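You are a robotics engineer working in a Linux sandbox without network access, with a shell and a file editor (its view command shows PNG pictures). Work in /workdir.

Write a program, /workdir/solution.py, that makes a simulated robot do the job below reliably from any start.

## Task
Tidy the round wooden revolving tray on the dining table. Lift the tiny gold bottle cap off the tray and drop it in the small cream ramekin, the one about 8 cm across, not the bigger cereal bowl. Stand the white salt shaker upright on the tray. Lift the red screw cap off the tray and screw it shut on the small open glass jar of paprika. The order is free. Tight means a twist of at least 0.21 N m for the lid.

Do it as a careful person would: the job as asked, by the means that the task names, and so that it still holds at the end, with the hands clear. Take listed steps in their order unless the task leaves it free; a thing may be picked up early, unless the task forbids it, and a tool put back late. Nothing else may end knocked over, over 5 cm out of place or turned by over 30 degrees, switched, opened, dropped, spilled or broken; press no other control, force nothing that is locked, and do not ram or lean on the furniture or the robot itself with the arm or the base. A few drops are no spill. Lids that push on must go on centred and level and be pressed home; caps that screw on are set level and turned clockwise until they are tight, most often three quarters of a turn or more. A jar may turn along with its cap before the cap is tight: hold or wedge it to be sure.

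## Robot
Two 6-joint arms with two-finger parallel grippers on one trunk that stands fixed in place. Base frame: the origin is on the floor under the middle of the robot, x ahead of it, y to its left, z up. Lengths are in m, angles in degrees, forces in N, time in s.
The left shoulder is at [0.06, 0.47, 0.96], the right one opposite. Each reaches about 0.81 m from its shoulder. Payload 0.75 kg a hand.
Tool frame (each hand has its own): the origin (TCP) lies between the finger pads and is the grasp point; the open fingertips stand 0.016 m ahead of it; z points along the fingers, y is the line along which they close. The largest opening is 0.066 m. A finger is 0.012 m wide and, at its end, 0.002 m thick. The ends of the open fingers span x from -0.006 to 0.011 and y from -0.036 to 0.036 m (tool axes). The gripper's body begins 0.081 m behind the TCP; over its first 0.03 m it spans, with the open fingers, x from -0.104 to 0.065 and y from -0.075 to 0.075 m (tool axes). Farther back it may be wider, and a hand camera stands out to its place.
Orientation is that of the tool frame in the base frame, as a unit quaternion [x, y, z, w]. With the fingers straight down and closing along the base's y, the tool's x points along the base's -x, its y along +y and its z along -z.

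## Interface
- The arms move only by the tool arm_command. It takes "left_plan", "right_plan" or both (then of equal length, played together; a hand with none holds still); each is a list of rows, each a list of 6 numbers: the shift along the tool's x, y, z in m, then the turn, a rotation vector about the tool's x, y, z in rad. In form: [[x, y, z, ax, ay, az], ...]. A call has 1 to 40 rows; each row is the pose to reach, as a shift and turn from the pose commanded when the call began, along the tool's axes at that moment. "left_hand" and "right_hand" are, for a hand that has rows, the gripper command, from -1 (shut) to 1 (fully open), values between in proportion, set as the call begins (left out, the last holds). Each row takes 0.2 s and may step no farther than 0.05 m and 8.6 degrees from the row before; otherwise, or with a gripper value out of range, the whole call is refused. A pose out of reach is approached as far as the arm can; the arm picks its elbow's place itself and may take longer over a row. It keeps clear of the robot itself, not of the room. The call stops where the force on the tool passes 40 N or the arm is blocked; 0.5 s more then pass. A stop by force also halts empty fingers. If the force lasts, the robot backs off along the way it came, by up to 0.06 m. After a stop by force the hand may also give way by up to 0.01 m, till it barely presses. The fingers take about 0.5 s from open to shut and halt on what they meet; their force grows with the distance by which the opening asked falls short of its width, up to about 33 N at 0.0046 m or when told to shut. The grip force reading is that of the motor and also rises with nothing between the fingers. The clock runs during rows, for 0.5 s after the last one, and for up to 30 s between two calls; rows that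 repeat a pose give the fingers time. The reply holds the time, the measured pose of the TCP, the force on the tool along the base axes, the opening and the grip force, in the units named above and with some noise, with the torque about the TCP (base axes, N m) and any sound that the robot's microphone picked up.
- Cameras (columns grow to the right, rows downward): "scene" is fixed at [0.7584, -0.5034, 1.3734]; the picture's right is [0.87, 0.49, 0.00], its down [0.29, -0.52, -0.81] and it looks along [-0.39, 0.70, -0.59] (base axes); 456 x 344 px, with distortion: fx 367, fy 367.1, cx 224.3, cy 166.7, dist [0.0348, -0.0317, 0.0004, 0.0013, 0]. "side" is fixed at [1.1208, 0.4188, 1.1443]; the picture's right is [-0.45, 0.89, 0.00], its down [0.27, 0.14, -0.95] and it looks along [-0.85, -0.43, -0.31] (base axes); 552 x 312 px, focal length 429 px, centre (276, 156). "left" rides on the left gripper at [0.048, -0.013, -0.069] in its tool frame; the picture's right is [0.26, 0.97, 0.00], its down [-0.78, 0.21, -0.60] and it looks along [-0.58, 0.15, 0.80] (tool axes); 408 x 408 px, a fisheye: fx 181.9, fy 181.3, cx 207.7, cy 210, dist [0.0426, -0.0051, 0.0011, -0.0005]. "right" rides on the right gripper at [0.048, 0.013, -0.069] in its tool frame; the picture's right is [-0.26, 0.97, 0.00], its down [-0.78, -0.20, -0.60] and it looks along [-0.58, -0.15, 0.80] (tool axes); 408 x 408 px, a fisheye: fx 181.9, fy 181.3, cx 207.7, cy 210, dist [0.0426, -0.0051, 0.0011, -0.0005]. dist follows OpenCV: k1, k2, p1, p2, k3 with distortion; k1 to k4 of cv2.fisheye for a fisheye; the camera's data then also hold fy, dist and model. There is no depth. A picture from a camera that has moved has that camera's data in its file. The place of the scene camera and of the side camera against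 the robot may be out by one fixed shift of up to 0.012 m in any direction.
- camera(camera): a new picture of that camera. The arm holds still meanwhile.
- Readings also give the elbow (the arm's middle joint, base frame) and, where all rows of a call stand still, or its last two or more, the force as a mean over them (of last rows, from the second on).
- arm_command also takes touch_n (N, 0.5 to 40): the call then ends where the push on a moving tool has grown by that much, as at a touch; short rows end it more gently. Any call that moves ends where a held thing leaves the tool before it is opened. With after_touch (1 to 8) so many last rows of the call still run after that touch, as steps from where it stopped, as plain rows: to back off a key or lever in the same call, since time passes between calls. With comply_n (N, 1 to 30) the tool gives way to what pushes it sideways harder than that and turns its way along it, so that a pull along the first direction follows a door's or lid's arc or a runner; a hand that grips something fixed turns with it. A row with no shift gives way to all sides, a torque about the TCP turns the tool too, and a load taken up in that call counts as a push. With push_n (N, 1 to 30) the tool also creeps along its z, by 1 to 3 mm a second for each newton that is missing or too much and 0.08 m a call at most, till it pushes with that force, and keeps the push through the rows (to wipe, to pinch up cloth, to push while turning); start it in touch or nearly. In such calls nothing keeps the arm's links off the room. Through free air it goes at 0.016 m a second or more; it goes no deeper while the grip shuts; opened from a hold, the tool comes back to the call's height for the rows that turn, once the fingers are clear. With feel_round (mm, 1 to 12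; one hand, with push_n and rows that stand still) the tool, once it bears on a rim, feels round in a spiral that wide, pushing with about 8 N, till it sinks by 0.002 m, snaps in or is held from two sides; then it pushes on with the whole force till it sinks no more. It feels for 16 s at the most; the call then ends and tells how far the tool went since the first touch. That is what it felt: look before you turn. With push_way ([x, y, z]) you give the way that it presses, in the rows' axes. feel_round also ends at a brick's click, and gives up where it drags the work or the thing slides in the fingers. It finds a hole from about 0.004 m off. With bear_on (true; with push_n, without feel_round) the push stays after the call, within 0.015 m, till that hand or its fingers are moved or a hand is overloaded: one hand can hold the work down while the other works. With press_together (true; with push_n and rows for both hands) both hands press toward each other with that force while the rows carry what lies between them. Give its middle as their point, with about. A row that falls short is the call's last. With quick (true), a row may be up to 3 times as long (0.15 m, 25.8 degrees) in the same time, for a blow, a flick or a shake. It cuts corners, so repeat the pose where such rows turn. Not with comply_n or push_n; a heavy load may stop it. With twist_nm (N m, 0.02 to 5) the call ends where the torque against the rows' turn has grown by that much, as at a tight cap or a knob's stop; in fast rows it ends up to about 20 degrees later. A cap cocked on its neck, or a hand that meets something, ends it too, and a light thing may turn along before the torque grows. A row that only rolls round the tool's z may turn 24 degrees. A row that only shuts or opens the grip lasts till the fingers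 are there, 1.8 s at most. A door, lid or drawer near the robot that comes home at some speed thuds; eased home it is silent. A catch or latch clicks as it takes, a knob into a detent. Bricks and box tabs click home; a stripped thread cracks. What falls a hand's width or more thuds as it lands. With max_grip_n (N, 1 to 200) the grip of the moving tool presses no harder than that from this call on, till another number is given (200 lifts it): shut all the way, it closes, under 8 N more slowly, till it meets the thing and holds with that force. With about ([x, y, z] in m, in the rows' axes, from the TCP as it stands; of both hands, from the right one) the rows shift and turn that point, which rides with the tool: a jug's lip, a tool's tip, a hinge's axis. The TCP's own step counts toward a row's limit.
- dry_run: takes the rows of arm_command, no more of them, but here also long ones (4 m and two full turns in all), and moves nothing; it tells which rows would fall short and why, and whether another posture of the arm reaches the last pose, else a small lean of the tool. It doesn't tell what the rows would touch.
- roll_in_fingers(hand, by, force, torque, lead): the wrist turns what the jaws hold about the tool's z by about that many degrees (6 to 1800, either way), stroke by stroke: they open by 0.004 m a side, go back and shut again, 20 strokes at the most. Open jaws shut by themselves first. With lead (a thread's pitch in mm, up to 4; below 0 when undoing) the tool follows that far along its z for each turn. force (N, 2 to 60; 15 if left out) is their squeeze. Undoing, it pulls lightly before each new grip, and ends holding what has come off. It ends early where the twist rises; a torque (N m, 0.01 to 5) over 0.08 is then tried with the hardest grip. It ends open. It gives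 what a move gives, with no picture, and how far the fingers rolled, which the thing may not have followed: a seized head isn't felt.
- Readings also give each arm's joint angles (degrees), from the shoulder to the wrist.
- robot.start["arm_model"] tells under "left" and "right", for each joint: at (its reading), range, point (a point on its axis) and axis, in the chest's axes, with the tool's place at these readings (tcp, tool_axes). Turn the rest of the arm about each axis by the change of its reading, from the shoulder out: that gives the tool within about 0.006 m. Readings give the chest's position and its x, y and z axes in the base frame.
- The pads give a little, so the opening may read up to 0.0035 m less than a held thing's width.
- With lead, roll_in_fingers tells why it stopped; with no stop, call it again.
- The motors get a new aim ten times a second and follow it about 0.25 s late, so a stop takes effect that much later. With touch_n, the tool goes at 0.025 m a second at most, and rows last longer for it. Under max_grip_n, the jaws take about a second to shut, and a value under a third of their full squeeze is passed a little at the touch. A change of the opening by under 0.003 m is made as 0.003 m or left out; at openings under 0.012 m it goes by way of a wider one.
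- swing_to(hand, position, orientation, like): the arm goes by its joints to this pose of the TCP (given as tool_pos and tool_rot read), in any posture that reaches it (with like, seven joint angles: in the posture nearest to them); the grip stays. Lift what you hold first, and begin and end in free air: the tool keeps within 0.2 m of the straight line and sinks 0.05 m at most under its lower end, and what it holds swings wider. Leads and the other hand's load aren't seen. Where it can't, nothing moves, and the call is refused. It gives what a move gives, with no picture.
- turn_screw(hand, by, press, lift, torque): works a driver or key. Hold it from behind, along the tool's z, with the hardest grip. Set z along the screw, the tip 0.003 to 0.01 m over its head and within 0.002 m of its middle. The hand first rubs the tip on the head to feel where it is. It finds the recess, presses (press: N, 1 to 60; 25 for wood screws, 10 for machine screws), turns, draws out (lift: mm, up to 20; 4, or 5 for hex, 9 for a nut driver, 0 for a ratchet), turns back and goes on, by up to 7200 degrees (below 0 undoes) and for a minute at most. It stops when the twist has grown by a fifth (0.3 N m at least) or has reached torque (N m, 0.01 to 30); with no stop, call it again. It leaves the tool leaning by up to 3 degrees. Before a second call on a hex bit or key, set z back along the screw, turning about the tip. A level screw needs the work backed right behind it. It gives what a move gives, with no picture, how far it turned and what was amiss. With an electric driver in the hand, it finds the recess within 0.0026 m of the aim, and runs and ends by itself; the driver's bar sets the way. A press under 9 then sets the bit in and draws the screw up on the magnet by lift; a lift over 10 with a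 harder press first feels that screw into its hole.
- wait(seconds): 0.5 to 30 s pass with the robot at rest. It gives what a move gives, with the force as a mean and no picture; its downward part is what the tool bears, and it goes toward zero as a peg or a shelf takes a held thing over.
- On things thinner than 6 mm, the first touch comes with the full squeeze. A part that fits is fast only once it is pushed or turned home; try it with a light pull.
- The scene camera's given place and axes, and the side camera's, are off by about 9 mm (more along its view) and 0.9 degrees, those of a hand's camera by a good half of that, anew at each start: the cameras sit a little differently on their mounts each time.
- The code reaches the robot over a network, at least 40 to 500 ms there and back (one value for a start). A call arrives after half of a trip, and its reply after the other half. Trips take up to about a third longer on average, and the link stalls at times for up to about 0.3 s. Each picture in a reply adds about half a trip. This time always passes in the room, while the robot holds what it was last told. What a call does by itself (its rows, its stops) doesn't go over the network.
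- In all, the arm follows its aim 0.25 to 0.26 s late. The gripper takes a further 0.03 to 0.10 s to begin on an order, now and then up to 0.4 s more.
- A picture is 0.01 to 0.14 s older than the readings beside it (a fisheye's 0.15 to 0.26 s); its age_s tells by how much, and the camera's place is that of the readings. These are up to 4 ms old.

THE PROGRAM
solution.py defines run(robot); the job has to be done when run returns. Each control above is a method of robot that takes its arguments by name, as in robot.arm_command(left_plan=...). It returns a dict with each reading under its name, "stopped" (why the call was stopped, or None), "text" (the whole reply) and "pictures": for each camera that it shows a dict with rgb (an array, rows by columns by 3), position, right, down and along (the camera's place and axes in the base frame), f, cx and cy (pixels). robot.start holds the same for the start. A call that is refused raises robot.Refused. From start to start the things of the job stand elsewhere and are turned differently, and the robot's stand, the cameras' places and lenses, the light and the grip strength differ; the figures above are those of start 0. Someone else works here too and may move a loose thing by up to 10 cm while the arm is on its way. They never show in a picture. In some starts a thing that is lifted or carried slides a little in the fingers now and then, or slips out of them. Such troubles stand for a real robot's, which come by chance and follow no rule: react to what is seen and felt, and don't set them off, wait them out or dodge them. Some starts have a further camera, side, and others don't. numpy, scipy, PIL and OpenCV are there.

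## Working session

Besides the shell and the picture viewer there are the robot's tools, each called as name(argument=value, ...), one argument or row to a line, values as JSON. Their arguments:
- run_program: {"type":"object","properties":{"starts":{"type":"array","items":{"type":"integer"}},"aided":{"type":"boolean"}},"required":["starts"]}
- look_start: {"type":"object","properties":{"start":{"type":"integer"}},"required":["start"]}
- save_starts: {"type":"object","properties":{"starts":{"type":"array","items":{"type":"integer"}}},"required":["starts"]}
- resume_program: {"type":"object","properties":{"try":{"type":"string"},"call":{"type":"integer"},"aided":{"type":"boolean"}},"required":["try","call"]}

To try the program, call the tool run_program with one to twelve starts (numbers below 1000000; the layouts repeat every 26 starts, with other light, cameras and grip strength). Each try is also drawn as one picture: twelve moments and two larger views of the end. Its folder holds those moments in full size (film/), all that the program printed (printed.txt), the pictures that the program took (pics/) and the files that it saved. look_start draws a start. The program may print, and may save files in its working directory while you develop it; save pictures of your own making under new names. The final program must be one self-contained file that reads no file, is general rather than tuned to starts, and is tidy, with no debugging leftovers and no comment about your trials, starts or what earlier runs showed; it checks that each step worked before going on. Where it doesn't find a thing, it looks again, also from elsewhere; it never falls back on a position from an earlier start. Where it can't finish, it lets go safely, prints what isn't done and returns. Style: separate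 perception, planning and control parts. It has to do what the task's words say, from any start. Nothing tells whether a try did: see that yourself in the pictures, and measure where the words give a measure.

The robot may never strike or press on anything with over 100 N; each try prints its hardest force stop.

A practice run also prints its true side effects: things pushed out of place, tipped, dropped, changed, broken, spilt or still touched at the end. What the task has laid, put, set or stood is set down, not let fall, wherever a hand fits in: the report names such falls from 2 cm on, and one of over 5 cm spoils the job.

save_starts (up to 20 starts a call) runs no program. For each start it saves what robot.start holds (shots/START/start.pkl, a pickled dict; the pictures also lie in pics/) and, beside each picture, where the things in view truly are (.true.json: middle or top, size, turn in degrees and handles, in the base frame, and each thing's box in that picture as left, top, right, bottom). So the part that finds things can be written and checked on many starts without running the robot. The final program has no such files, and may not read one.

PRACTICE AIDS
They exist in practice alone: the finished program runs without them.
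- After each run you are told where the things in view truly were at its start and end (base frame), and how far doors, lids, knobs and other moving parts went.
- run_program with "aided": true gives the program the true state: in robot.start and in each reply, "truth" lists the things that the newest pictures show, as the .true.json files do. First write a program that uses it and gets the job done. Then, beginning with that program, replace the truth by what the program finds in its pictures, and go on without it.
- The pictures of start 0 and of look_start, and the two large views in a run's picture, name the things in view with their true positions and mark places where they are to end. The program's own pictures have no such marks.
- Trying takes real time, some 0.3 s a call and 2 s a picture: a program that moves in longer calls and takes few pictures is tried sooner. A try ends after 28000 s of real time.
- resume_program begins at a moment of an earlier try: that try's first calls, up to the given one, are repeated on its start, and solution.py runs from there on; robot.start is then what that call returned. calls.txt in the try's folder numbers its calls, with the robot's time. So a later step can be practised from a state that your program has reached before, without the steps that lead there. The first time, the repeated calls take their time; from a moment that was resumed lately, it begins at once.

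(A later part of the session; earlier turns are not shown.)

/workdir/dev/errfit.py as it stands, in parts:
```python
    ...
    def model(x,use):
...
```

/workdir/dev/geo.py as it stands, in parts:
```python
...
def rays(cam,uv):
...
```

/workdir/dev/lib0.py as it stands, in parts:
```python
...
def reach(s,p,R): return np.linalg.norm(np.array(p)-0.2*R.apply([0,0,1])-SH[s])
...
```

run_program(
  starts=[22],
)

```text
start 22: the program ran to its end; ended at 48 s after 39 calls; force stops 0; side effects: none; picture: runs/006_start22/film.png
truly, at the start (base frame, m): bottle cap middle [0.541, 0.077, 0.78], turned 121.0 degrees; ramekin middle [0.228, 0.326, 0.77], turned 147.0 degrees; salt shaker middle [0.573, -0.142, 0.791], turned 13.0 degrees; middle of the revolving tray top [0.484, 0.153, 0.777], turned 45.0 degrees; spice jar middle [0.341, 0.353, 0.8], turned 4.0 degrees; lid middle [0.399, 0.167, 0.786], turned 45.0 degrees; revolving tray top middle [0.484, 0.153, 0.772], turned to -0.0 degrees (shut 0.0, open 360.0); blue dish cloth middle [0.621, 0.438, 0.751], its own corners [[0.843, 0.448, 0.751], [0.62, 0.652, 0.752], [0.41, 0.432, 0.751], [0.633, 0.227, 0.751]], 100% lying open
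truly, at the end (base frame, m): bottle cap middle [0.541, 0.077, 0.78], turned 121.0 degrees; ramekin middle [0.228, 0.326, 0.77], turned 147.0 degrees; salt shaker middle [0.573, -0.142, 0.791], turned 13.0 degrees; middle of the revolving tray top [0.484, 0.153, 0.777], turned 45.0 degrees; spice jar middle [0.341, 0.353, 0.8], turned 4.0 degrees; lid middle [0.399, 0.167, 0.786], turned 45.0 degrees; revolving tray top middle [0.484, 0.153, 0.772], turned to -0.0 degrees (shut 0.0, open 360.0); blue dish cloth middle [0.621, 0.438, 0.751], its own corners [[0.843, 0.448, 0.751], [0.62, 0.652, 0.752], [0.41, 0.432, 0.751], [0.633, 0.227, 0.751]], 100% lying open
truly, parts that move: revolving tray top turns from 0 (shut) to 360 (open) degrees: -0 at the start, -0 to -0 on the way, -0 at the end
 0.28  0.27 -0.43 -0.14] F [1.3, -2.1, 0.0] [0.07, 0.0, -0.02]
x+ 30.9 err [-0.9 -0.1 -3.9] lag [-0.2  -0.57 -0.    0.2  -0.23 -0.17] F [-6.9, 4.1, -4.2] [-0.06, -0.16, 0.01]
x+ 31.7 err [-1.5  0.1 -3.7] lag [-0.23 -0.45 -0.12  0.2  -0.23 -0.2 ] F [-8.5, 6.2, -4.8] [0.04, -0.06, 0.01]
x+ 32.5 err [-1.9  0.8 -3.5] lag [-0.19 -0.31 -0.28  0.2  -0.22 -0.16] F [-9.4, 5.7, -5.6] [0.02, -0.07, 0.0]
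x+ 33.3 err [-2.1  0.5 -2.8] lag [-0.22 -0.12 -0.39  0.17 -0.04 -0.19] F [-10.4, 7.5, -6.0] [-0.07, -0.19, 0.0]
x+ 34.1 err [-1.1  0.6 -0.9] lag [-0.14 -0.09 -0.05  0.21 -0.29 -0.12] F [-11.4, 9.4, -6.6] [-0.19, -0.35, 0.02]
x+ 35.0 err [-1.9  0.5 -0.6] lag [-0.24  0.09 -0.24  0.25 -0.18 -0.23] F [-11.7, 9.0, -5.6] [-0.13, -0.27, -0.01]
x+ 35.8 err [-1.7  0.6 -0.4] lag [-0.21  0.08 -0.19  0.25 -0.22 -0.2 ] F [-11.1, 6.8, -3.4] [-0.1, -0.21, 0.01]
x+ 36.6 err [-1.9  1.  -0.9] lag [-0.19  0.14 -0.36  0.25 -0.1  -0.17] F [-13.5, 9.4, -4.8] [-0.12, -0.2, 0.01]
z- 37.4 err [-1.7  0.9  0.8] lag [-0.16  0.1   0.02  0.22 -0.56 -0.14] F [-8.9, 7.0, -1.2] [0.16, 0.1, 0.0]
z- 38.2 err [-0.9  0.3  1.9] lag [-0.14  0.13  0.2   0.18 -0.51 -0.11] F [-4.6, 2.8, 2.9] [0.32, 0.34, 0.02]
z- 39.0 err [-0.1 -0.5  3.5] lag [-0.14  0.16  0.47  0.15 -0.56 -0.1 ] F [0.2, -1.2, 5.6] [0.32, 0.27, 0.03]
z- 39.8 err [ 0.1 -0.7  4.7] lag [-0.16  0.23  0.61  0.19 -0.66 -0.13] F [1.9, -3.2, 6.8] [0.34, 0.31, 0.04]
z- 40.6 err [ 0.5 -0.8  4.5] lag [-0.14  0.16  0.67  0.19 -0.65 -0.11] F [2.4, -3.3, 7.2] [0.31, 0.27, 0.01]
z- 41.4 err [ 0.7 -1.1  4.4] lag [-0.15  0.1   0.73  0.19 -0.65 -0.13] F [1.9, -2.4, 7.7] [0.33, 0.28, 0.04]
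z- 42.3 err [ 0.7 -1.1  3.9] lag [-0.15  0.08  0.66  0.19 -0.56 -0.13] F [1.5, -2.5, 6.9] [0.3, 0.28, 0.01]
z- 43.1 err [ 0.6 -0.7  4.1] lag [-0.12  0.15  0.6   0.19 -0.58 -0.09] F [2.1, -2.8, 6.4] [0.31, 0.29, 0.02]
same 43.9 err [ 0.7 -0.9  3.3] lag [-0.11  0.01  0.64  0.15 -0.58 -0.19] F [0.0, -1.4, 5.4] [0.25, 0.18, 0.03]
same 44.8 err [ 0.6 -0.8  3.1] lag [-0.11  0.03  0.58  0.15 -0.53 -0.18] F [-0.4, -0.1, 4.6] [0.2, 0.18, 0.01]
same 45.5 err [ 0.6 -0.7  2.9] lag [-0.1   0.03  0.54  0.15 -0.49 -0.17] F [-1.9, -1.2, 5.3] [0.2, 0.16, -0.01]
same 46.4 err [ 0.6 -0.5  2.8] lag [-0.13  0.02  0.53  0.26 -0.52 -0.23] F [-1.2, -0.5, 4.9] [0.19, 0.17, -0.01]
same 47.2 err [ 0.5 -0.4  2.7] lag [-0.13  0.04  0.48  0.26 -0.49 -0.23] F [-2.3, -1.0, 4.7] [0.22, 0.16, 0.0]
same 48.0 err [ 0.5 -0.4  2.5] lag [-0.13  0.03  0.45  0.26 -0.45 -0.23] F [-0.1, -0.1, 3.7] [0.15, 0.13, -0.01]
```

```bash
cd /workdir; cat runs/006_start22/printed.txt | head -20
```

```text
move 1.6 err [-2.8  5.3  0.4] lag [ 0.29  0.77 -0.95  0.1  -0.22 -0.39] F [-11.9, 9.3, -3.1] [0.21, 0.37, 0.03]
wait 2.7 err [-1.8  3.3 -0.2] lag [ 0.1   0.35 -0.51  0.21 -0.28 -0.13] F [-11.3, 9.2, -2.8] [0.09, 0.26, 0.07]
wait 3.8 err [-1.6  3.   0. ] lag [ 0.06  0.36 -0.49  0.25 -0.21 -0.18] F [-9.4, 9.5, -2.2] [0.09, 0.25, 0.06]
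wait 4.9 err [-1.4  2.8  0.1] lag [ 0.06  0.32 -0.4   0.25 -0.24 -0.18] F [-7.9, 8.3, -2.7] [0.12, 0.24, 0.05]
wait 6.5 err [-1.5  2.3  0.1] lag [ 0.03  0.37 -0.47  0.18 -0.08 -0.2 ] F [-8.9, 7.2, -0.7] [0.07, 0.24, 0.06]
wait 8.1 err [-1.3  2.1  0.3] lag [ 0.02  0.32 -0.37  0.18 -0.14 -0.2 ] F [-6.9, 6.1, -1.7] [0.07, 0.2, 0.02]
wait 10.9 err [-0.8  1.8  0.5] lag [ 0.02  0.3  -0.3   0.22 -0.08 -0.22] F [-6.2, 5.0, -0.3] [0.05, 0.15, 0.08]
wait 15.5 err [-0.5  1.4  0.6] lag [ 0.    0.21 -0.16  0.22 -0.13 -0.23] F [-5.4, 3.1, 1.1] [0.0, 0.14, 0.04]
down 16.5 err [0.1 0.1 5.5] lag [-0.11  0.65  0.23  0.29 -0.48 -0.27] F [2.2, -2.1, 5.9] [0.19, 0.33, 0.05]
wait 17.6 err [0.  0.1 4.5] lag [-0.12  0.59  0.11  0.29 -0.3  -0.28] F [1.7, -1.4, 6.3] [0.18, 0.37, 0.06]
wait 18.7 err [-0.1  0.2  4.2] lag [-0.12  0.59  0.04  0.29 -0.24 -0.27] F [2.4, -1.4, 5.3] [0.18, 0.36, 0.06]
wait 20.4 err [-0.3  0.5  3.7] lag [-0.09  0.54 -0.    0.25 -0.26 -0.22] F [0.3, -0.6, 5.2] [0.19, 0.35, 0.02]
wait 23.0 err [-0.5  0.8  3. ] lag [-0.07  0.55 -0.16  0.25 -0.11 -0.21] F [-0.1, 0.0, 4.3] [0.21, 0.35, 0.05]
up 24.0 err [ -1.2   1.9 -14. ] lag [-0.06 -1.43 -0.85  0.32  0.46 -0.18] F [-0.4, 1.7, -8.2] [-0.25, -0.24, 0.0]
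dither 27.4 err [-0.1 -0.1 -4.2] lag [-0.16 -0.79  0.23  0.27 -0.39 -0.15] F [1.2, -2.3, -1.6] [0.12, -0.01, 0.02]
wait 28.5 err [ 0.  -0.1 -4.1] lag [-0.15 -0.8   0.27  0.27 -0.42 -0.14] F [2.0, -1.4, 0.0] [0.09, 0.05, -0.03]
wait 30.1 err [ 0.  -0.1 -4. ] lag [-0.15 -0.8   0.28  0.27 -0.43 -0.14] F [1.3, -2.1, 0.0] [0.07, 0.0, -0.02]
x+ 30.9 err [-0.9 -0.1 -3.9] lag [-0.2  -0.57 -0.    0.2  -0.23 -0.17] F [-6.9, 4.1, -4.2] [-0.06, -0.16, 0.01]
x+ 31.7 err [-1.5  0.1 -3.7] lag [-0.23 -0.45 -0.12  0.2  -0.23 -0.2 ] F [-8.5, 6.2, -4.8] [0.04, -0.06, 0.01]
x+ 32.5 err [-1.9  0.8 -3.5] lag [-0.19 -0.31 -0.28  0.2  -0.22 -0.16] F [-9.4, 5.7, -5.6] [0.02, -0.07, 0.0]
```

```bash
cd /workdir; cat > dev/lag2.py <<'E'
import sys; sys.path.insert(0,'/workdir/dev')
from geo import *; from kin0 import *
np.set_printoptions(precision=2,suppress=True,linewidth=220)
for run in sys.argv[1:]:
    L=pickle.load(open(f'/workdir/runs/{run}/log.pkl','rb'))
    M=[r for r in L if r['kind']=='move'][1:]; a=M[0]['arm']; K=Kin(L[0],a)
    rows=[]
    for r in M:
        if r['stopped'] or any('reach' in k for k in r): break
        q=np.radians(np.array(r[a+'_joint angles'])[J]); p,R,Jm,P,A=K.fk(q)
        q=K.ik(np.array(r[a+'_tool_pos']),Rot.from_quat(r[a+'_tool_rot']).as_matrix(),q)
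        pc,qc=r['cmd'][a]; qc=K.ik(pc,Rot.from_quat(qc).as_matrix(),q)
        F=np.array(r[a+'_force']);T=np.array(r[a+'_torque'])
        t1=-Jm[:3].T@F; t2=-Jm[3:].T@T; t3=-np.cross(A,P[4]-P)@F
        com=[(P[1]+P[2])/2,(P[2]+P[4])/2,p-0.11*R[:,2]-0.01*R[:,0]]; ms=[0.8,0.9,0.9]; first=[1,2,5]
        g=[sum(np.cross(com[k]-P[i],[0,0,-9.8*ms[k]])@A[i] for k in range(3) if i<=first[k]) for i in range(6)]
        rows.append(np.r_[np.degrees(qc-q),t1,t2,t3,g])
    rows=np.array(rows); print(run,len(rows))
    for j in range(6):
        lag,t1,t2,t3,g=rows[:,j::6].T
        out=[]
        for cols in ([t1,t2],[t3,t2],[t2]):
            A=np.c_[np.array(cols).T,g,np.ones(len(g))]; k=np.linalg.lstsq(A,lag,rcond=None)[0]; out.append(f'{k} res {np.std(lag-A@k):.3f}')
        print(j,'sd %.2f'%lag.std(),' | '.join(out), 'tau sd',t1.std().round(2),t2.std().round(2))
E
python3 dev/lag2.py 005_start1 005_start7 005_start28
```

```text
005_start1 46
0 sd 0.17 [0.22 0.41 0.   0.09] res 0.147 | [0.23 0.45 0.   0.09] res 0.149 | [0.27 0.   0.09] res 0.173 tau sd 0.42 0.05
1 sd 0.82 [ 0.01  0.65  0.04 -0.43] res 0.795 | [ 0.4   0.25 -0.18  0.87] res 0.181 | [ 0.61  0.04 -0.42] res 0.795 tau sd 1.44 0.31
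2 sd 0.41 [ 0.06  0.    0.44 -1.63] res 0.239 | [ 0.19  0.27  0.2  -0.69] res 0.204 | [-0.61  0.93 -3.58] res 0.320 tau sd 4.73 0.31
3 sd 0.33 [ 0.18  1.62  0.67 -0.12] res 0.299 | [20.68  1.56  0.67 -0.12] res 0.300 | [ 1.55  0.65 -0.12] res 0.300 tau sd 0.16 0.09
4 sd 0.27 [ 0.04  0.52 -0.62  0.02] res 0.221 | [ 0.    0.4  -0.26 -0.08] res 0.231 | [ 0.4  -0.26 -0.08] res 0.231 tau sd 2.79 0.31
5 sd 0.35 [-34.25  -0.52   1.16   0.16] res 0.350 | [-175.4    -0.42    0.63    0.17] res 0.349 | [-0.29  1.28  0.16] res 0.351 tau sd 0.0 0.05
005_start7 27
0 sd 0.39 [ 0.36  0.5   0.   -0.03] res 0.153 | [ 0.42  0.79  0.   -0.02] res 0.152 | [4.06 0.   0.07] res 0.272 tau sd 0.92 0.07
1 sd 0.77 [ 0.16  0.34  0.15 -1.04] res 0.731 | [ 0.37  0.33 -0.18  1.05] res 0.224 | [-0.26  0.11 -0.85] res 0.754 tau sd 1.66 0.3
2 sd 0.47 [ 0.03  0.12  0.78 -3.09] res 0.448 | [ 0.15  0.34  0.74 -2.89] res 0.416 | [-0.05  0.61 -2.46] res 0.459 tau sd 3.89 0.3
3 sd 0.32 [ 0.55  0.62 -5.43  0.51] res 0.243 | [-85.61   0.24  -5.06   0.5 ] res 0.254 | [ 0.28 -5.07  0.51] res 0.255 tau sd 0.25 0.34
4 sd 0.37 [ 0.07  0.59 -0.1   0.07] res 0.290 | [ 0.    0.46  0.   -0.  ] res 0.342 | [ 0.46  0.   -0.  ] res 0.342 tau sd 2.55 0.3
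5 sd 0.91 [-37.97   3.19  17.96  -0.32] res 0.364 | [-75.35   3.2   18.25  -0.33] res 0.365 | [ 3.19 18.68 -0.31] res 0.368 tau sd 0.0 0.22
005_start28 46
0 sd 0.29 [ 0.46  0.6   0.   -0.07] res 0.216 | [ 0.48  0.66  0.   -0.07] res 0.217 | [-0.21  0.   -0.08] res 0.289 tau sd 0.42 0.05
1 sd 0.99 [-0.12 -0.18  0.08 -1.43] res 0.959 | [ 0.39  0.42 -0.14  0.41] res 0.288 | [ 0.22  0.13 -1.74] res 0.973 tau sd 1.91 0.38
2 sd 0.60 [ 0.09  0.07 -0.03  0.44] res 0.381 | [ 0.28  0.24 -0.15  0.94] res 0.382 | [-0.5  -0.75  3.19] res 0.568 tau sd 5.04 0.38
3 sd 0.28 [-0.04  1.19 -0.7   0.46] res 0.256 | [-467.46    1.2    -0.71    0.46] res 0.256 | [ 1.2  -0.74  0.46] res 0.256 tau sd 0.17 0.09
4 sd 0.37 [-0.    0.73  0.24 -0.3 ] res 0.260 | [ 0.    0.74  0.23 -0.29] res 0.260 | [ 0.74  0.23 -0.29] res 0.260 tau sd 3.38 0.38
5 sd 0.40 [-219.49    1.37    7.34   -0.28] res 0.370 | [12.13  1.33  9.49 -0.27] res 0.387 | [ 1.31  9.4  -0.27] res 0.387 tau sd 0.0 0.05
```

```bash
cd /workdir; cat > dev/epi.py <<'E'
import sys,time; sys.path.insert(0,'/workdir/dev')
from geo import *; from kin0 import *
from scipy.optimize import least_squares
np.set_printoptions(precision=2,suppress=True,linewidth=200)
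sift=cv2.SIFT_create(contrastThreshold=0.008,edgeThreshold=8,enable_precise_upscale=True)
rng=np.random.default_rng(0)
for run in sys.argv[1:]:
    C,X,W=pickle.load(open(f'/workdir/dev/sfm_{run}.pkl','rb')); L=pickle.load(open(f'/workdir/runs/{run}/log.pkl','rb'))
    a=C[0][2]; K=Kin(L[0],a); cams=[c[0] for c in C]
    Q=[np.radians(np.array(c[1][a+'_joint angles'])[J]) for c in C]; FK=[K.fk(q) for q in Q]
    F=[]
    for c in cams:
        g=cv2.cvtColor(c.rgb,cv2.COLOR_RGB2GRAY); m=cv2.erode((cv2.medianBlur(c.rgb.max(2),9)>70).astype(np.uint8),np.ones((7,7),np.uint8))
        k,d=sift.detectAndCompute(g,m); uv=np.array([p.pt for p in k]); F.append((uv,np.sqrt(d/d.sum(1,keepdims=True)),rays(c,uv)))
    def poses(x,ids):
        P=np.zeros((len(cams),3));R=np.zeros((len(cams),3,3))
        for i in ids:
            p0,R0=FK[i][:2]; p1,R1=K.fk(Q[i]+x[:6])[:2]
            P[i]=p1+R1@(R0.T@(cams[i].pos-p0)+x[6:9]); R[i]=R1@Rot.from_rotvec(x[9:12]).as_matrix()@R0.T
        return P,R
    def calib(ids):
        M=[]
        for i in ids:
            for j in ids:
                if j>=i: continue
                S=F[i][1]@F[j][1].T; b=cams[j].pos-cams[i].pos
                nn=np.cross(F[i][2],b); nn/=np.linalg.norm(nn,axis=1,keepdims=True)
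                D=np.sqrt(np.maximum(0,2-2*S))+(np.abs(nn@F[j][2].T)>0.15)*9; o=np.argpartition(D,1,axis=1)[:,:2]; ar=np.arange(len(D))
                g=(D[ar,o[:,0]]<0.8*D[ar,o[:,1]])&(D.argmin(0)[o[:,0]]==ar)&(D[ar,o[:,0]]<0.5)&(np.linalg.norm(F[i][0]-F[j][0][o[:,0]],axis=1)>3)
                M+=[np.c_[np.full(g.sum(),i),np.full(g.sum(),j),F[i][2][g],F[j][2][o[g,0]]]]
        M=np.vstack(M); I=M[:,0].astype(int); Jj=M[:,1].astype(int)
        def res(x):
            P,R=poses(x,ids); u=np.einsum('nij,nj->ni',R[I],M[:,2:5]); v=np.einsum('nij,nj->ni',R[Jj],M[:,5:8]); b=P[Jj]-P[I]
            cu=np.cross(b,u); cv=np.cross(b,v)
            return (cu*v).sum(1)/np.sqrt((cu**2).sum(1)+(cv**2).sum(1))
        x=np.zeros(12); sd=np.r_[[0.035]*6,[0.004]*3,[0.006]*3]
        for s in [0.04,0.02,0.01,0.005,0.003,0.002,0.002,0.002,0.002]:
            r=res(x); Jm=np.array([(res(x+1e-6*e)-r)/1e-6 for e in np.eye(12)]).T; w=1/(1+(r/s)**2)**2/(2*s)**2
            H=Jm.T@(Jm*w[:,None])+np.diag(1/sd**2); x-=np.linalg.solve(H,Jm.T@(w*r)+x/sd**2)
        r=res(x)
        return x,len(r),(np.abs(r)<0.004).mean()
    t=time.time(); xa,n,inl=calib(list(range(26))); print(run,n,inl,np.degrees(xa[:6]),xa[6:9]*1000,np.degrees(xa[9:]),time.time()-t)
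    for k in range(5):
        ids=list(rng.choice(26,8,replace=False)); t=time.time(); x,n,inl=calib(ids); x[0]=xa[0]
        E=[np.r_[(K.fk(q+x[:6])[0]-K.fk(q+xa[:6])[0])*1000,np.degrees(Rot.from_matrix(K.fk(q+x[:6])[1]@K.fk(q+xa[:6])[1].T).as_rotvec())] for q in Q]
        print('   ',n,round(inl,2),np.degrees((x-xa)[:6]),(x-xa)[6:9]*1000,np.degrees((x-xa)[9:]),'tcp',np.abs(E).max(0),round(time.time()-t,1))
E
python3 dev/epi.py 005_start1 005_start7 005_start28
```

```text
005_start1 32103 0.5973273525838707 [-0.   -0.13 -0.08  0.55 -1.21  2.9 ] [ 0.48 -3.53  1.59] [-0.24  0.52  0.11] 6.392110824584961
    2999 0.61 [ 0.   -0.76 -0.06  0.08  0.3  -0.02] [ 0.3  -0.48  1.58] [0.03 0.02 0.  ] tcp [0.98 0.39 7.34 0.44 0.48 0.03] 0.6
    2485 0.56 [ 0.    0.78  0.34 -0.04 -0.54 -0.06] [-0.13  0.15  0.01] [ 0.1  -0.01 -0.  ] tcp [0.7  0.69 9.03 0.47 0.55 0.08] 0.6
    2897 0.61 [ 0.   -0.54 -0.38 -0.    0.46  0.03] [ 0.97 -0.49  1.11] [-0.02 -0.09  0.01] tcp [0.95 0.78 6.96 0.35 0.44 0.03] 0.6
    2639 0.56 [ 0.   -0.39  0.13  0.04  0.44 -0.19] [-0.46  0.53 -0.45] [ 0.04 -0.01 -0.01] tcp [2.15 1.47 2.89 0.18 0.19 0.19] 0.6
    2545 0.58 [ 0.    0.08 -0.2   0.04  0.29 -0.01] [ 0.23  0.03 -0.28] [ 0.   -0.04 -0.  ] tcp [0.36 0.18 0.52 0.12 0.19 0.01] 0.6
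005_start7 25382 0.636474667086912 [-0.   -0.15 -0.14 -1.67  1.27  1.06] [-3.92 -1.25 -2.85] [-0.39 -0.08  0.01] 4.039161443710327
    2019 0.63 [ 0.   -0.06  0.02  0.01 -0.09 -0.03] [0.45 0.41 0.21] [ 0.09 -0.05 -0.03] tcp [0.25 0.22 0.65 0.11 0.12 0.04] 0.4
    1822 0.62 [ 0.   -0.11 -0.14 -0.04  0.23  0.04] [-0.15  0.45 -0.31] [ 0.09  0.06 -0.03] tcp [0.28 0.29 1.81 0.03 0.05 0.05] 0.4
    2052 0.61 [ 0.    0.3  -0.18 -0.09  0.01 -0.  ] [ 0.21 -0.13  0.47] [-0.    0.02 -0.03] tcp [0.89 0.41 1.95 0.15 0.09 0.05] 0.5
    2539 0.69 [ 0.    0.    0.18 -0.   -0.27 -0.02] [-0.22 -0.38  0.64] [-0.04  0.02 -0.02] tcp [0.32 0.21 0.95 0.07 0.09 0.04] 0.4
    1848 0.58 [ 0.   -0.27  0.02 -0.03  0.14  0.06] [0.14 0.11 0.41] [ 0.04 -0.03 -0.03] tcp [0.52 0.47 2.5  0.08 0.11 0.07] 0.5
005_start28 28120 0.6266002844950214 [-0.    0.03  0.13  2.    0.46  1.19] [ 4.36  1.68 -5.66] [-0.44 -0.11 -0.04] 4.828374624252319
    2058 0.56 [ 0.    0.37  0.11 -0.   -0.23  0.03] [-0.84 -0.57 -0.16] [ 0.01  0.11 -0.01] tcp [0.41 0.23 4.2  0.2  0.24 0.04] 0.5
    2544 0.64 [ 0.   -0.11  0.03  0.02  0.   -0.05] [0.05 0.3  0.55] [ 0.01 -0.01 -0.02] tcp [0.16 0.07 0.98 0.08 0.08 0.05] 0.5
    2554 0.65 [ 0.    0.07  0.57  0.   -0.5  -0.04] [0.34 0.26 2.02] [ 0.03 -0.08 -0.01] tcp [1.82 1.12 3.69 0.11 0.13 0.03] 0.5
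    3212 0.72 [ 0.    0.4   0.13 -0.08 -0.28 -0.02] [0.23 0.88 0.94] [ 0.03 -0.02 -0.02] tcp [0.6  0.3  4.6  0.24 0.21 0.05] 0.5
    2105 0.59 [ 0.    0.07 -0.26  0.09  0.25 -0.21] [ 0.57 -0.81 -0.71] [ 0.02 -0.   -0.  ] tcp [0.6  0.58 0.81 0.07 0.11 0.22] 0.5
```

```bash
mkdir -p /workdir/dev/src; cd /workdir/dev/src; cat > a_head.py <<'E'
"""Tidy the revolving tray: bottle cap into the ramekin, red cap onto the jar, salt shaker onto the tray.

Lengths are in metres and angles in radians. Poses are 4 x 4 matrices in the table frame: the
robot's base frame, raised so that the table top is z = 0.
"""
import itertools

import cv2
import numpy as np
from scipy.spatial.transform import Rotation

SIDES = ("left", "right")
UP = np.array([0.0, 0.0, 1.0])
DEG = np.pi / 180


class Trouble(Exception):
    """A step could not be done."""


E
cat > b_geom.py <<'E'
# ======================================================================================
# Geometry
# ======================================================================================

def unit(v):
    return v / np.maximum(np.linalg.norm(v, axis=-1, keepdims=True), 1e-12)


def wrap(angle):
    return (angle + np.pi) % (2 * np.pi) - np.pi


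def turn(rotvec):
    return cv2.Rodrigues(np.asarray(rotvec, float))[0]


def rotvec_of(matrix):
    return Rotation.from_matrix(matrix).as_rotvec()


def make_pose(position, rotation=np.eye(3)):
    pose = np.eye(4)
    pose[:3, :3], pose[:3, 3] = rotation, position
    return pose


def inverse(pose):
    return make_pose(-pose[:3, :3].T @ pose[:3, 3], pose[:3, :3].T)


def carry(pose, points):
    return np.asarray(points, float) @ pose[:3, :3].T + pose[:3, 3]


def raised(pose, height):
    return make_pose(height * UP) @ pose


def swivel(pivot, rotvec):
    """The motion that turns by rotvec about the point pivot."""
    rotation = turn(rotvec)
    return make_pose(pivot - rotation @ pivot, rotation)


def between(start, end):
    """The shift and rotation vector, along the table frame's axes, from one pose to another."""
    return np.r_[end[:3, 3] - start[:3, 3], rotvec_of(end[:3, :3] @ start[:3, :3].T)]


def nudged(pose, step):
    return make_pose(pose[:3, 3] + step[:3], turn(step[3:]) @ pose[:3, :3])


def from_axes(axes):
    """The rotation nearest to three rounded axes."""
    u, _, vt = np.linalg.svd(np.array(axes, float).T)
    return u @ vt


class Chain:
    """The kinematics of one arm, in the base frame."""

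    def __init__(self, model, chest):
        real = [i for i, axis in enumerate(model["axis"]) if any(axis)]
        self.index = real
        self.rest = np.array(model["at"])[real] * DEG
        self.limits = np.array(model["range"])[real] * DEG
        self.points = np.array(model["point"])[real] + chest
        self.axes = unit(np.array(model["axis"])[real])
        self.tool = make_pose(np.array(model["tcp"]) + chest, from_axes(model["tool_axes"]))
        self.shoulder = self.points[1]
        self.hand_length = np.linalg.norm(self.tool[:3, 3] - self.points[4])
        self.span = np.linalg.norm(np.diff(self.points[[1, 2, 4]], axis=0), axis=1).sum()

    def forward(self, angles):
        """The tool's pose, the joints' places and the joints' axes."""
        motion, points, axes = np.eye(4), [], []
        for point, axis, angle in zip(self.points, self.axes, angles - self.rest):
            points.append(carry(motion, point))
            axes.append(motion[:3, :3] @ axis)
            motion = motion @ swivel(point, axis * angle)
        return motion @ self.tool, np.array(points), np.array(axes)

    def solve(self, pose, angles):
        """The joint angles near the given ones that bring the tool to pose."""
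        for _ in range(40):
            tool, points, axes = self.forward(angles)
            error = between(tool, pose)
            if np.abs(error).max() < 1e-5:
                break
            jacobian = np.vstack([np.cross(axes, tool[:3, 3] - points).T, axes.T])
            step = np.linalg.solve(jacobian.T @ jacobian + 1e-5 * np.eye(6), jacobian.T @ error)
            angles = angles + step / max(1.0, np.abs(step).max() / 0.3)
        return angles


E
cat > c_cam.py <<'E'
# ======================================================================================
# Perception: cameras and calibration
# ======================================================================================

class View:
    """A picture with its camera's lens and place."""

    def __init__(self, picture):
        self.rgb = np.ascontiguousarray(picture["rgb"])
        self.pose = make_pose(picture["position"], from_axes([picture[k] for k in ("right", "down", "along")]))
        self.focal = np.array([picture["f"], picture.get("fy", picture["f"])], float)
        self.centre = np.array([picture["cx"], picture["cy"]], float)
        self.fisheye = picture.get("model") == "fisheye"
        self.dist = np.array(picture.get("dist", np.zeros(5)), float)

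    @property
    def eye(self):
        return self.pose[:3, 3]

    def _bend(self, angle):
        return 1 + sum(k * angle ** (2 * i + 2) for i, k in enumerate(self.dist))

    def project(self, points):
        local = (np.asarray(points, float) - self.eye) @ self.pose[:3, :3]
        if self.fisheye:
            radius = np.hypot(local[..., 0], local[..., 1]) + 1e-12
            angle = np.minimum(np.arctan2(radius, local[..., 2]), 1.6)
            flat = local[..., :2] * (angle * self._bend(angle) / radius)[..., None]
        else:
            k1, k2, p1, p2, k3 = self.dist
            x, y = np.moveaxis(np.clip(local[..., :2] / np.maximum(local[..., 2:], 1e-6), -1.2, 1.2), -1, 0)
            r2 = x * x + y * y
            gain = 1 + r2 * (k1 + r2 * (k2 + r2 * k3))
            flat = np.stack([x * gain + 2 * p1 * x * y + p2 * (r2 + 2 * x * x),
                             y * gain + p1 * (r2 + 2 * y * y) + 2 * p2 * x * y], -1)
        return flat * self.focal + self.centre

    def bearings(self, pixels):
        """Unit rays through the pixels of a hand camera, along the camera's own axes."""
        flat = (np.asarray(pixels, float) - self.centre) / self.focal
        angle = bent = np.linalg.norm(flat, axis=-1, keepdims=True) + 1e-12
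        for _ in range(8):
            angle = bent / self._bend(angle)
        return np.concatenate([flat * np.sin(angle) / bent, np.cos(angle)], -1)


class Calibration:
    """What the readings get wrong: each joint's zero, each hand camera's mount, the table's height.

    Features matched between the hand cameras' pictures must be seen along rays that meet, and
    those on the table top must meet in one level plane.
    """

    SPREAD = np.r_[np.tile([2 * DEG] * 6 + [0.004] * 3 + [0.35 * DEG] * 3, 2), 0.01]
    USUAL_TABLE_HEIGHT = 0.75

    def __init__(self, chains):
        self.chains = chains
        self.values = np.zeros(len(self.SPREAD))

    def _of(self, side):
        return self.values[12 * SIDES.index(side):][:12]

    @property
    def to_table(self):
        return make_pose(-(self.USUAL_TABLE_HEIGHT + self.values[-1]) * UP)

    def zeros(self, side):
        return self._of(side)[:6]

    def tool_pose(self, side, angles):
        return self.to_table @ self.chains[side].forward(angles + self.zeros(side))[0]

    def camera_pose(self, side, angles, read_pose):
        mount = inverse(self.chains[side].forward(angles)[0]) @ read_pose
        return self.tool_pose(side, angles) @ nudged(mount, self._of(side)[6:])

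    def fit(self, shots):
        """Fits to shots, a list of (side, joint angles, view as read); gives the agreeing matches' count."""
        features = [self._features(view) for _, _, view in shots]
        for gate, scales in ((0.2, (0.06, 0.04, 0.02, 0.01, 0.006, 0.004, 0.003)), (0.02, (0.003,) + (0.002,) * 5)):
            matches = self._match(features, self._poses(shots), gate)
            for scale in scales:
                self._improve(shots, matches, scale, with_table=gate < 0.1)
        return int((np.abs(self._misfit(shots, matches)[0]) < 0.004).sum())

    def _poses(self, shots):
        return np.array([self.camera_pose(side, angles, view.pose) for side, angles, view in shots])

    @staticmethod
    def _features(view):
        lit = (cv2.medianBlur(view.rgb.max(2), 9) > 60).astype(np.uint8)
        sift = cv2.SIFT_create(1200, contrastThreshold=0.008, edgeThreshold=8, enable_precise_upscale=True)
        points, looks = sift.detectAndCompute(cv2.cvtColor(view.rgb, cv2.COLOR_RGB2GRAY),
                                              cv2.erode(lit, np.ones((7, 7), np.uint8)))
        if len(points) < 2:
            return np.zeros((0, 3)), np.zeros((0, 128))
        return view.bearings([p.pt for p in points]), np.sqrt(looks / looks.sum(1, keepdims=True))

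    @staticmethod
    def _match(features, poses, gate):
        found = [np.zeros((0, 8))]
        for i, j in itertools.combinations(range(len(poses)), 2):
            (rays_i, looks_i), (rays_j, looks_j) = features[i], features[j]
            if not (len(rays_i) and len(rays_j)):
                continue
            planes = unit(np.cross(rays_i @ poses[i, :3, :3].T, poses[j, :3, 3] - poses[i, :3, 3]))
            unlike = np.sqrt(np.maximum(0, 2 - 2 * looks_i @ looks_j.T))
            unlike[np.abs(planes @ poses[j, :3, :3] @ rays_j.T) > gate] = 9
            best, second = np.partition(unlike, 1, axis=1)[:, :2].T
            mate = unlike.argmin(1)
            keep = (best < 0.8 * second) & (best < 0.45) & (unlike.argmin(0)[mate] == np.arange(len(mate)))
            keep &= np.linalg.norm(rays_i - rays_j[mate], axis=1) > 0.02    # else it rides with the hand
            found.append(np.c_[np.tile([i, j], (keep.sum(), 1)), rays_i[keep], rays_j[mate[keep]]])
        return np.vstack(found)

    def _misfit(self, shots, matches):
        """For each match, as angles: by how much its rays miss each other, and miss on the table top."""
        poses = self._poses(shots)
        first, second = poses[matches[:, 0].astype(int)], poses[matches[:, 1].astype(int)]
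        u = np.einsum("nij,nj->ni", first[:, :3, :3], matches[:, 2:5])
        v = np.einsum("nij,nj->ni", second[:, :3, :3], matches[:, 5:8])
        base = second[:, :3, 3] - first[:, :3, 3]
        across_u, across_v = np.cross(base, u), np.cross(base, v)
        miss = (across_u * v).sum(1) / np.sqrt((across_u ** 2 + across_v ** 2).sum(1) + 1e-12)
        on_table = u * (first[:, 2, 3] / np.maximum(-u[:, 2], 1e-3))[:, None]
        along = (np.cross(unit(on_table - base), v) * unit(across_u)).sum(1) / 2
        return miss, np.where((u[:, 2] < -0.5) & (v[:, 2] < -0.5), along, 1.0)

    def _improve(self, shots, matches, scale, with_table):
        misfit = np.concatenate(self._misfit(shots, matches))
        weight = 1 / (1 + (misfit / scale) ** 2) ** 2
        weight[len(matches):] *= weight[:len(matches)] * with_table
        weight /= (3 * scale) ** 2
        slopes = np.zeros((len(misfit), len(self.values)))
        for k in range(len(self.values)):
            self.values[k] += 1e-6
            slopes[:, k] = (np.concatenate(self._misfit(shots, matches)) - misfit) / 1e-6
            self.values[k] -= 1e-6
        normal = slopes.T @ (slopes * weight[:, None]) + np.diag(self.SPREAD ** -2)
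        self.values -= np.linalg.solve(normal, slopes.T @ (weight * misfit) + self.values / self.SPREAD ** 2)


E
cat > f_ctrl.py <<'E'
# ======================================================================================
# Control
# ======================================================================================

class Arm:
    """One arm, spoken to in true poses."""

    FULL_GAP = 0.066
    ROW_SHIFT, ROW_TURN = 0.04, 8 * DEG

    def __init__(self, rig, side):
        self.rig, self.side = rig, side
        self.chain = rig.calibration.chains[side]
        self.aim = self._read_pose()    # the pose last commanded, as the motors reckon it
        self.trim = np.zeros(6)         # what is added to a command to make up for sag and friction

    def _reading(self, name):
        return np.array(self.rig.readings[f"{self.side}_{name}"], float)

    def _read_pose(self):
        return make_pose(self._reading("tool_pos"), Rotation.from_quat(self._reading("tool_rot")).as_matrix())

    @property
    def angles(self):
        return self.chain.solve(self._read_pose(), self._reading("joint angles")[self.chain.index] * DEG)

    @property
    def pose(self):
        return self.rig.calibration.tool_pose(self.side, self.angles)

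    @property
    def shoulder(self):
        return carry(self.rig.calibration.to_table, self.chain.shoulder)

    @property
    def gap(self):
        return float(self._reading("finger_gap"))

    @property
    def force(self):
        return self._reading("force")

    def commands(self, poses):
        """The motor poses that bring the tool through these true poses."""
        calibration, result = self.rig.calibration, []
        zeros = calibration.zeros(self.side)
        angles = self.angles + zeros
        for pose in poses:
            angles = self.chain.solve(inverse(calibration.to_table) @ pose, angles)
            result.append(nudged(self.chain.forward(angles - zeros)[0], self.trim))
        return result

    def spaced(self, commands, shift=ROW_SHIFT):
        """The commands with more in between, so that no row is too long."""
        result, last = [], self.aim
        for command in commands:
            step = between(last, command)
            count = int(max(np.linalg.norm(step[:3]) / (1.2 * shift), np.linalg.norm(step[3:]) / (1.06 * self.ROW_TURN))) + 1
            result += [nudged(last, step * (k + 1) / count) for k in range(count)]
            last = command
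        return result

    def rows(self, commands):
        steps = [inverse(self.aim) @ command for command in commands]
        return [np.r_[step[:3, 3], rotvec_of(step[:3, :3])].tolist() for step in steps]

    def follow(self, poses, shift=ROW_SHIFT, **options):
        """Goes through the poses; gives the reason why it was stopped, if it was."""
        return self.rig.play({self: self.spaced(self.commands(poses), shift)}, **options)

    def settle(self, pose, within=0.001, tries=4):
        """Corrects the command until the tool truly stands at pose, in free air."""
        for _ in range(tries):
            error = between(self.pose, pose)
            if np.linalg.norm(error[:3] * (1, 1, 0.5)) < within and np.linalg.norm(error[3:]) < 8 * within:
                return
            self.trim += 0.8 * error
            self.follow([pose])

    def grip(self, gap, **options):
        """Opens or shuts the fingers to gap while the arm stands."""
        options[f"{self.side}_hand"] = float(np.clip(2 * gap / self.FULL_GAP - 1, -1, 1))
        self.rig.play({self: [self.aim] * 2}, **options)

    def look(self):
        view = self.rig.picture(self.side)
        view.pose = self.rig.calibration.camera_pose(self.side, self.angles, view.pose)
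        return view


class Rig:
    """The robot: its readings, its calibration and its two arms."""

    CHUNK = 20

    def __init__(self, robot):
        self.robot = robot
        self.readings = dict(robot.start)
        chest = np.array(robot.start["chest position"])
        self.calibration = Calibration({side: Chain(robot.start["arm_model"][side], chest) for side in SIDES})
        self.arms = {side: Arm(self, side) for side in SIDES}

    def picture(self, camera):
        return View(self.robot.camera(camera=camera)["pictures"][camera])

    def play(self, commands, **options):
        """Plays lists of motor poses, one for each arm that is to move; gives the reason for a stop."""
        count = max(map(len, commands.values()))
        commands = {arm: poses + poses[-1:] * (count - len(poses)) for arm, poses in commands.items()}
        for first in range(0, count, self.CHUNK):
            parts = {arm: poses[first:first + self.CHUNK] for arm, poses in commands.items()}
            reply = self.robot.arm_command(**{f"{arm.side}_plan": arm.rows(part) for arm, part in parts.items()}, **options)
            self.readings.update(reply)
            short = next((key for key in reply if "out of reach" in key), None)
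            for arm, part in parts.items():
                arm.aim = part[-1]
                if reply["stopped"] or (short and short.startswith(arm.side)):
                    arm.aim, arm.trim = arm._read_pose(), np.zeros(6)
            if reply["stopped"] or short:
                return reply["stopped"] or short
        return None


E
cat > e_plan.py <<'E'
# ======================================================================================
# Planning
# ======================================================================================

def heading(arm, point):
    """The direction from the arm's shoulder to a point, seen from above."""
    return np.arctan2(*(np.asarray(point)[:2] - arm.shoulder[:2])[::-1])


def hand_pose(arm, point, tilt=0.0, roll=0.0, lean=0.0):
    """The tool at point, fingers down, tilted away from the shoulder, leant aside and rolled."""
    rotation = turn(heading(arm, point) * UP) @ turn([lean, 0, 0]) @ turn([0, np.pi - tilt, 0]) @ turn(roll * UP)
    return make_pose(point, rotation)


def wrist(arm, pose):
    return pose[:3, 3] - arm.chain.hand_length * pose[:3, 2]


def arc(arm, start, end):
    """Poses from start to end along an arc round the shoulder, which keeps the way within reach."""
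    ends = []
    for pose in (start, end):
        place = wrist(arm, pose)
        ends.append(swivel(arm.shoulder, -heading(arm, place) * UP) @ make_pose(place, pose[:3, :3]))
    first, sweep = heading(arm, wrist(arm, start)), heading(arm, wrist(arm, end)) - heading(arm, wrist(arm, start))
    step = between(*ends)
    radius = max(np.linalg.norm((pose[:3, 3] - arm.shoulder)[:2]) for pose in (start, end))
    length = np.hypot(np.linalg.norm(step[:3]), sweep * radius)
    count = int(max(length / arm.ROW_SHIFT, np.linalg.norm(step[3:] + sweep * UP) / arm.ROW_TURN)) + 1
    to_tool = make_pose(arm.chain.hand_length * UP)
    return [swivel(arm.shoulder, (first + sweep * t) * UP) @ nudged(ends[0], step * t) @ to_tool
            for t in np.arange(1, count + 1) / count]


# Where the left hand takes its first pictures: x, y, z, tilt, roll, lean. The right hand mirrors it.
SURVEY = ((0.30, 0.28, 0.27, 0, 0, 0), (0.34, 0.16, 0.22, 0, 50, 0), (0.42, 0.17, 0.26, -12, -35, 0),
          (0.53, 0.24, 0.24, 0, 15, 0), (0.58, 0.30, 0.27, 12, 80, 0), (0.52, 0.38, 0.30, 0, 35, -18),
          (0.42, 0.34, 0.33, -20, -20, 12), (0.31, 0.40, 0.30, 0, 70, 0), (0.31, 0.47, 0.33, 0, 0, 0))


def survey_pose(arm, stop):
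    x, y, z, tilt, roll, lean = stop
    mirror = 1 if arm.side == "left" else -1
    return hand_pose(arm, np.array([x, mirror * y, z]), tilt * DEG, mirror * roll * DEG, mirror * lean * DEG)


E
cd /workdir; cat > dev/build.sh <<'E'
#!/bin/bash
cd /workdir/dev; cat src/*.py > sol.py; python3 -c "import sol"
E
chmod +x dev/build.sh; dev/build.sh
cat > dev/rec.py <<'E'
import pickle
class Rec:
    """dev only: logs every call and reply"""
    def __init__(s,robot): s.r=robot; s.start=robot.start; s.Refused=robot.Refused; s.log=[('start',{},robot.start)]; s.truth={}; s.seen(robot.start); s.verbose=False
    def seen(s,r):
        for t in r.get('truth') or []: s.truth[t['name']]=t
    def __getattr__(s,n):
        f=getattr(s.r,n)
        def g(**kw):
            r=f(**kw); s.log.append((n,kw,r)); s.seen(r)
            if r.get('stopped') or any('reach' in k for k in r): print('   [call %d] %s %s'%(len(s.log)-1,r.get('stopped'),[(k,v) for k,v in r.items() if 'reach' in k]))
            return r
        return g
    def save(s,**kw): pickle.dump(dict(log=s.log,**kw),open('log.pkl','wb'))
E
cat > solution.py <<'E'
import sys,time; sys.path.insert(0,'/workdir/dev')
from sol import *
from rec import Rec
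np.set_printoptions(precision=2,suppress=True,linewidth=200)
def tilt_for(arm,p):
    for t in range(0,75,3):
        if np.linalg.norm(wrist(arm,hand_pose(arm,p,t*DEG))-arm.shoulder)<0.585: return t*DEG
def run(robot):
    robot=Rec(robot); rig=Rig(robot); shots=[]; views=[]
    try:
        for stop in SURVEY:
            rig.play({a:a.spaced(a.commands(arc(a,a.pose,survey_pose(a,stop))+[survey_pose(a,stop)])) for a in rig.arms.values()})
            for s,a in rig.arms.items(): shots.append((s,a.angles,rig.picture(s)))
        t=time.time(); n=rig.calibration.fit(shots); v=rig.calibration.values
        print('calib',n,time.time()-t,'call',len(robot.log)-1)
        for k in (0,12): print(v[k:k+6]/DEG,v[k+6:k+9]*1000,v[k+9:k+12]/DEG)
        print('table',v[-1]*1000)
        rig.picture('scene')
        if 'side' in robot.start['pictures']: rig.picture('side')
        T=robot.truth; cur=None
        for name,hs in (('spice jar',(0.2,0.145)),('ramekin',(0.17,)),('lid',(0.17,0.09)),('bottle cap',(0.16,0.07)),('salt shaker',(0.2,0.125))):
            c=np.array(T[name]['centre']); a=min(rig.arms.values(),key=lambda a:np.linalg.norm((a.shoulder-c)[:2]))
            if cur is not None and cur is not a: cur.follow(arc(cur,cur.pose,survey_pose(cur,SURVEY[-1])))
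            cur=a
            for h in hs+hs[:1]*(len(hs)>1):
                c=np.array(T[name]['centre']); p=np.r_[c[:2],h]; P=hand_pose(a,p,tilt_for(a,p))
                a.follow(arc(a,a.pose,P)+[P])
                if not(len(hs)>1 and views and views[-1][0]==name and h==hs[0]): views.append((name,a.side,a.pose,a.look(),dict(T)))
    finally:
        robot.save(shots=[(s,q,v.__dict__) for s,q,v in shots],values=rig.calibration.values,views=[(n,s,p,v.__dict__,t) for n,s,p,v,t in views])
E
```

```text
(no output)
```

run_program(
  starts=[7,6],
  aided=true,
)

```text
start 7: the program ran to its end; ended at 56 s after 52 calls; force stops 0; side effects: none; picture: runs/007_start7/film.png
truly, at the start (base frame, m): bottle cap middle [0.573, 0.155, 0.78], turned 22.0 degrees; ramekin middle [0.292, 0.398, 0.77], turned -7.0 degrees; salt shaker middle [0.643, -0.113, 0.791], turned 141.0 degrees; middle of the revolving tray top [0.501, 0.135, 0.777], turned 45.0 degrees; spice jar middle [0.266, 0.197, 0.8], turned -97.0 degrees; lid middle [0.417, 0.149, 0.786], turned 45.0 degrees; revolving tray top middle [0.501, 0.135, 0.772], turned to -0.0 degrees (shut 0.0, open 360.0); blue dish cloth middle [0.621, 0.438, 0.751], its own corners [[0.843, 0.448, 0.751], [0.62, 0.652, 0.752], [0.41, 0.432, 0.751], [0.633, 0.227, 0.751]], 100% lying open
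truly, at the end (base frame, m): bottle cap middle [0.573, 0.155, 0.78], turned 22.0 degrees; ramekin middle [0.292, 0.398, 0.77], turned -7.0 degrees; salt shaker middle [0.643, -0.113, 0.791], turned 141.0 degrees; middle of the revolving tray top [0.501, 0.135, 0.777], turned 45.0 degrees; spice jar middle [0.266, 0.197, 0.8], turned -97.0 degrees; mug middle [0.784, -0.201, 0.796], turned -115.0 degrees; revolving tray top middle [0.501, 0.135, 0.772], turned to -0.0 degrees (shut 0.0, open 360.0); lid middle [0.417, 0.149, 0.786], turned 45.0 degrees; blue dish cloth middle [0.621, 0.438, 0.751], its own corners [[0.843, 0.448, 0.751], [0.62, 0.652, 0.752], [0.41, 0.432, 0.751], [0.633, 0.227, 0.751]], 100% lying open
truly, parts that move: revolving tray top turns from 0 (shut) to 360 (open) degrees: -0 at the start, -0 to -0 on the way, -0 at the end
   [call 1] stopped in row 10 (right hand): the arm was blocked; the commanded pose is now the measured one []
   [call 4] None [('right hand out of reach, approached as far as the arm can', 'row 1 (row 1: joint 3, 5 at its end (1 is at the shoulder); short by 0.017 m and 8.0 degrees)')]
   [call 7] None [('right hand out of reach, approached as far as the arm can', 'row 1 (row 1: joint 3, 5 at its end (1 is at the shoulder); short by 0.012 m and 7.0 degrees)')]
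   [call 10] None [('right hand out of reach, approached as far as the arm can', 'row 1 (row 1: joint 3, 5 at its end (1 is at the shoulder); short by 0.033 m and 2.0 degrees)')]
   [call 13] None [('right hand out of reach, approached as far as the arm can', 'row 1 (row 1: joint 3, 5 at its end (1 is at the shoulder); short by 0.01 m and 3.0 degrees)')]
   [call 16] None [('right hand out of reach, approached as far as the arm can', 'row 1 (row 1: joint 3, 5 at its end (1 is at the shoulder); short by 0.023 m and 2.0 degrees)')]
   [call 19] None [('right hand out of reach, approached as far as the arm can', 'row 1 (row 1: joint 3, 5 at its end (1 is at the shoulder); short by 0.033 m and 8.0 degrees)')]
   [call 22] None [('right hand out of reach, approached as far as the arm can', 'row 1 (row 1: joint 3, 5 at its end (1 is at the shoulder); short by 0.036 m and 5.0 degrees)')]
   [call 25] None [('right hand out of reach, approached as far as the arm can', 'row 1 (row 1: joint 3, 5 at its end (1 is at the shoulder); short by 0.034 m and 3.0 degrees)')]
calib 10767 5.2454001903533936 call 27
[-0.13  0.   -0.78 -1.6   1.89  1.16] [-0.2  -1.69 -2.87] [-0.14  0.03 -0.01]
[ 0.82  0.82 -0.15 -2.47 -0.53 -0.45] [-1.21  1.02  0.63] [-0.22 -0.22 -0.02]
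table 0.3066709404959562
   [call 32] None [('left hand out of reach, approached as far as the arm can', "row 1 (row 1: the arm would meet the robot's body; short by 0.012 m and 1.0 degrees)")]
   [call 48] None [('right hand out of reach, approached as far as the arm can', 'row 2 (row 2: joint 3 at its end (1 is at the shoulder); short by 0.013 m and 5.0 degrees)')]
   [call 50] None [('right hand out of reach, approached as far as the arm can', 'row 1 (row 1: joint 3 at its end (1 is at the shoulder); short by 0.034 m and 6.0 degrees)')]
   [call 52] None [('right hand out of reach, approached as far as the arm can', 'row 1 (row 1: joint 3 at its end (1 is at the shoulder); short by 0.023 m and 5.0 degrees)')]

start 6: the program ran to its end; ended at 68 s after 53 calls; force stops 0; side effects: none; picture: runs/007_start6/film.png
truly, at the start (base frame, m): bottle cap middle [0.405, -0.269, 0.78], turned 30.0 degrees; ramekin middle [0.434, 0.075, 0.77], turned -170.0 degrees; salt shaker middle [0.436, -0.476, 0.791], turned -126.0 degrees; middle of the revolving tray top [0.45, -0.238, 0.777], turned 0.0 degrees; spice jar middle [0.501, -0.018, 0.8], turned 68.0 degrees; lid middle [0.4, -0.168, 0.786], turned 0.0 degrees; revolving tray top middle [0.45, -0.238, 0.772], turned to -0.0 degrees (shut 0.0, open 360.0); sugar tin lid middle [0.7, -0.528, 0.831], turned 0.0 degrees; mug middle [0.413, -0.696, 0.796], turned -160.0 degrees; sugar tin middle [0.7, -0.528, 0.787], turned 0.0 degrees
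truly, at the end (base frame, m): bottle cap middle [0.405, -0.269, 0.78], turned 30.0 degrees; ramekin middle [0.434, 0.075, 0.77], turned -170.0 degrees; salt shaker middle [0.436, -0.476, 0.791], turned -126.0 degrees; middle of the revolving tray top [0.45, -0.238, 0.777], turned 0.0 degrees; spice jar middle [0.501, -0.018, 0.8], turned 68.0 degrees; mug middle [0.413, -0.696, 0.796], turned -160.0 degrees; revolving tray top middle [0.45, -0.238, 0.772], turned to -0.0 degrees (shut 0.0, open 360.0); sugar tin lid middle [0.7, -0.528, 0.831], turned 0.0 degrees; sugar tin middle [0.7, -0.528, 0.787], turned 0.0 degrees; lid middle [0.4, -0.168, 0.786], turned 0.0 degrees; pepper shaker middle [0.7, -0.648, 0.791], turned 0.0 degrees; teaspoon middle [0.415, -0.82, 0.753], turned 5.0 degrees; bottle of hot sauce middle [0.7, -0.748, 0.825], turned 0.0 degrees
truly, parts that move: revolving tray top turns from 0 (shut) to 360 (open) degrees: -0 at the start, -0 to -0 on the way, -0 at the end
calib 3009 4.846934080123901 call 27
[-0.61 -0.09 -0.54  1.3  -0.5   2.19] [-0.09  2.68 -0.33] [-0.17  0.14 -0.08]
[-1.05 -0.22 -0.65  4.88 -1.19  0.53] [ 4.42 -0.01 -4.4 ] [ 0.05 -0.32  0.02]
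table 2.989553976414402
```

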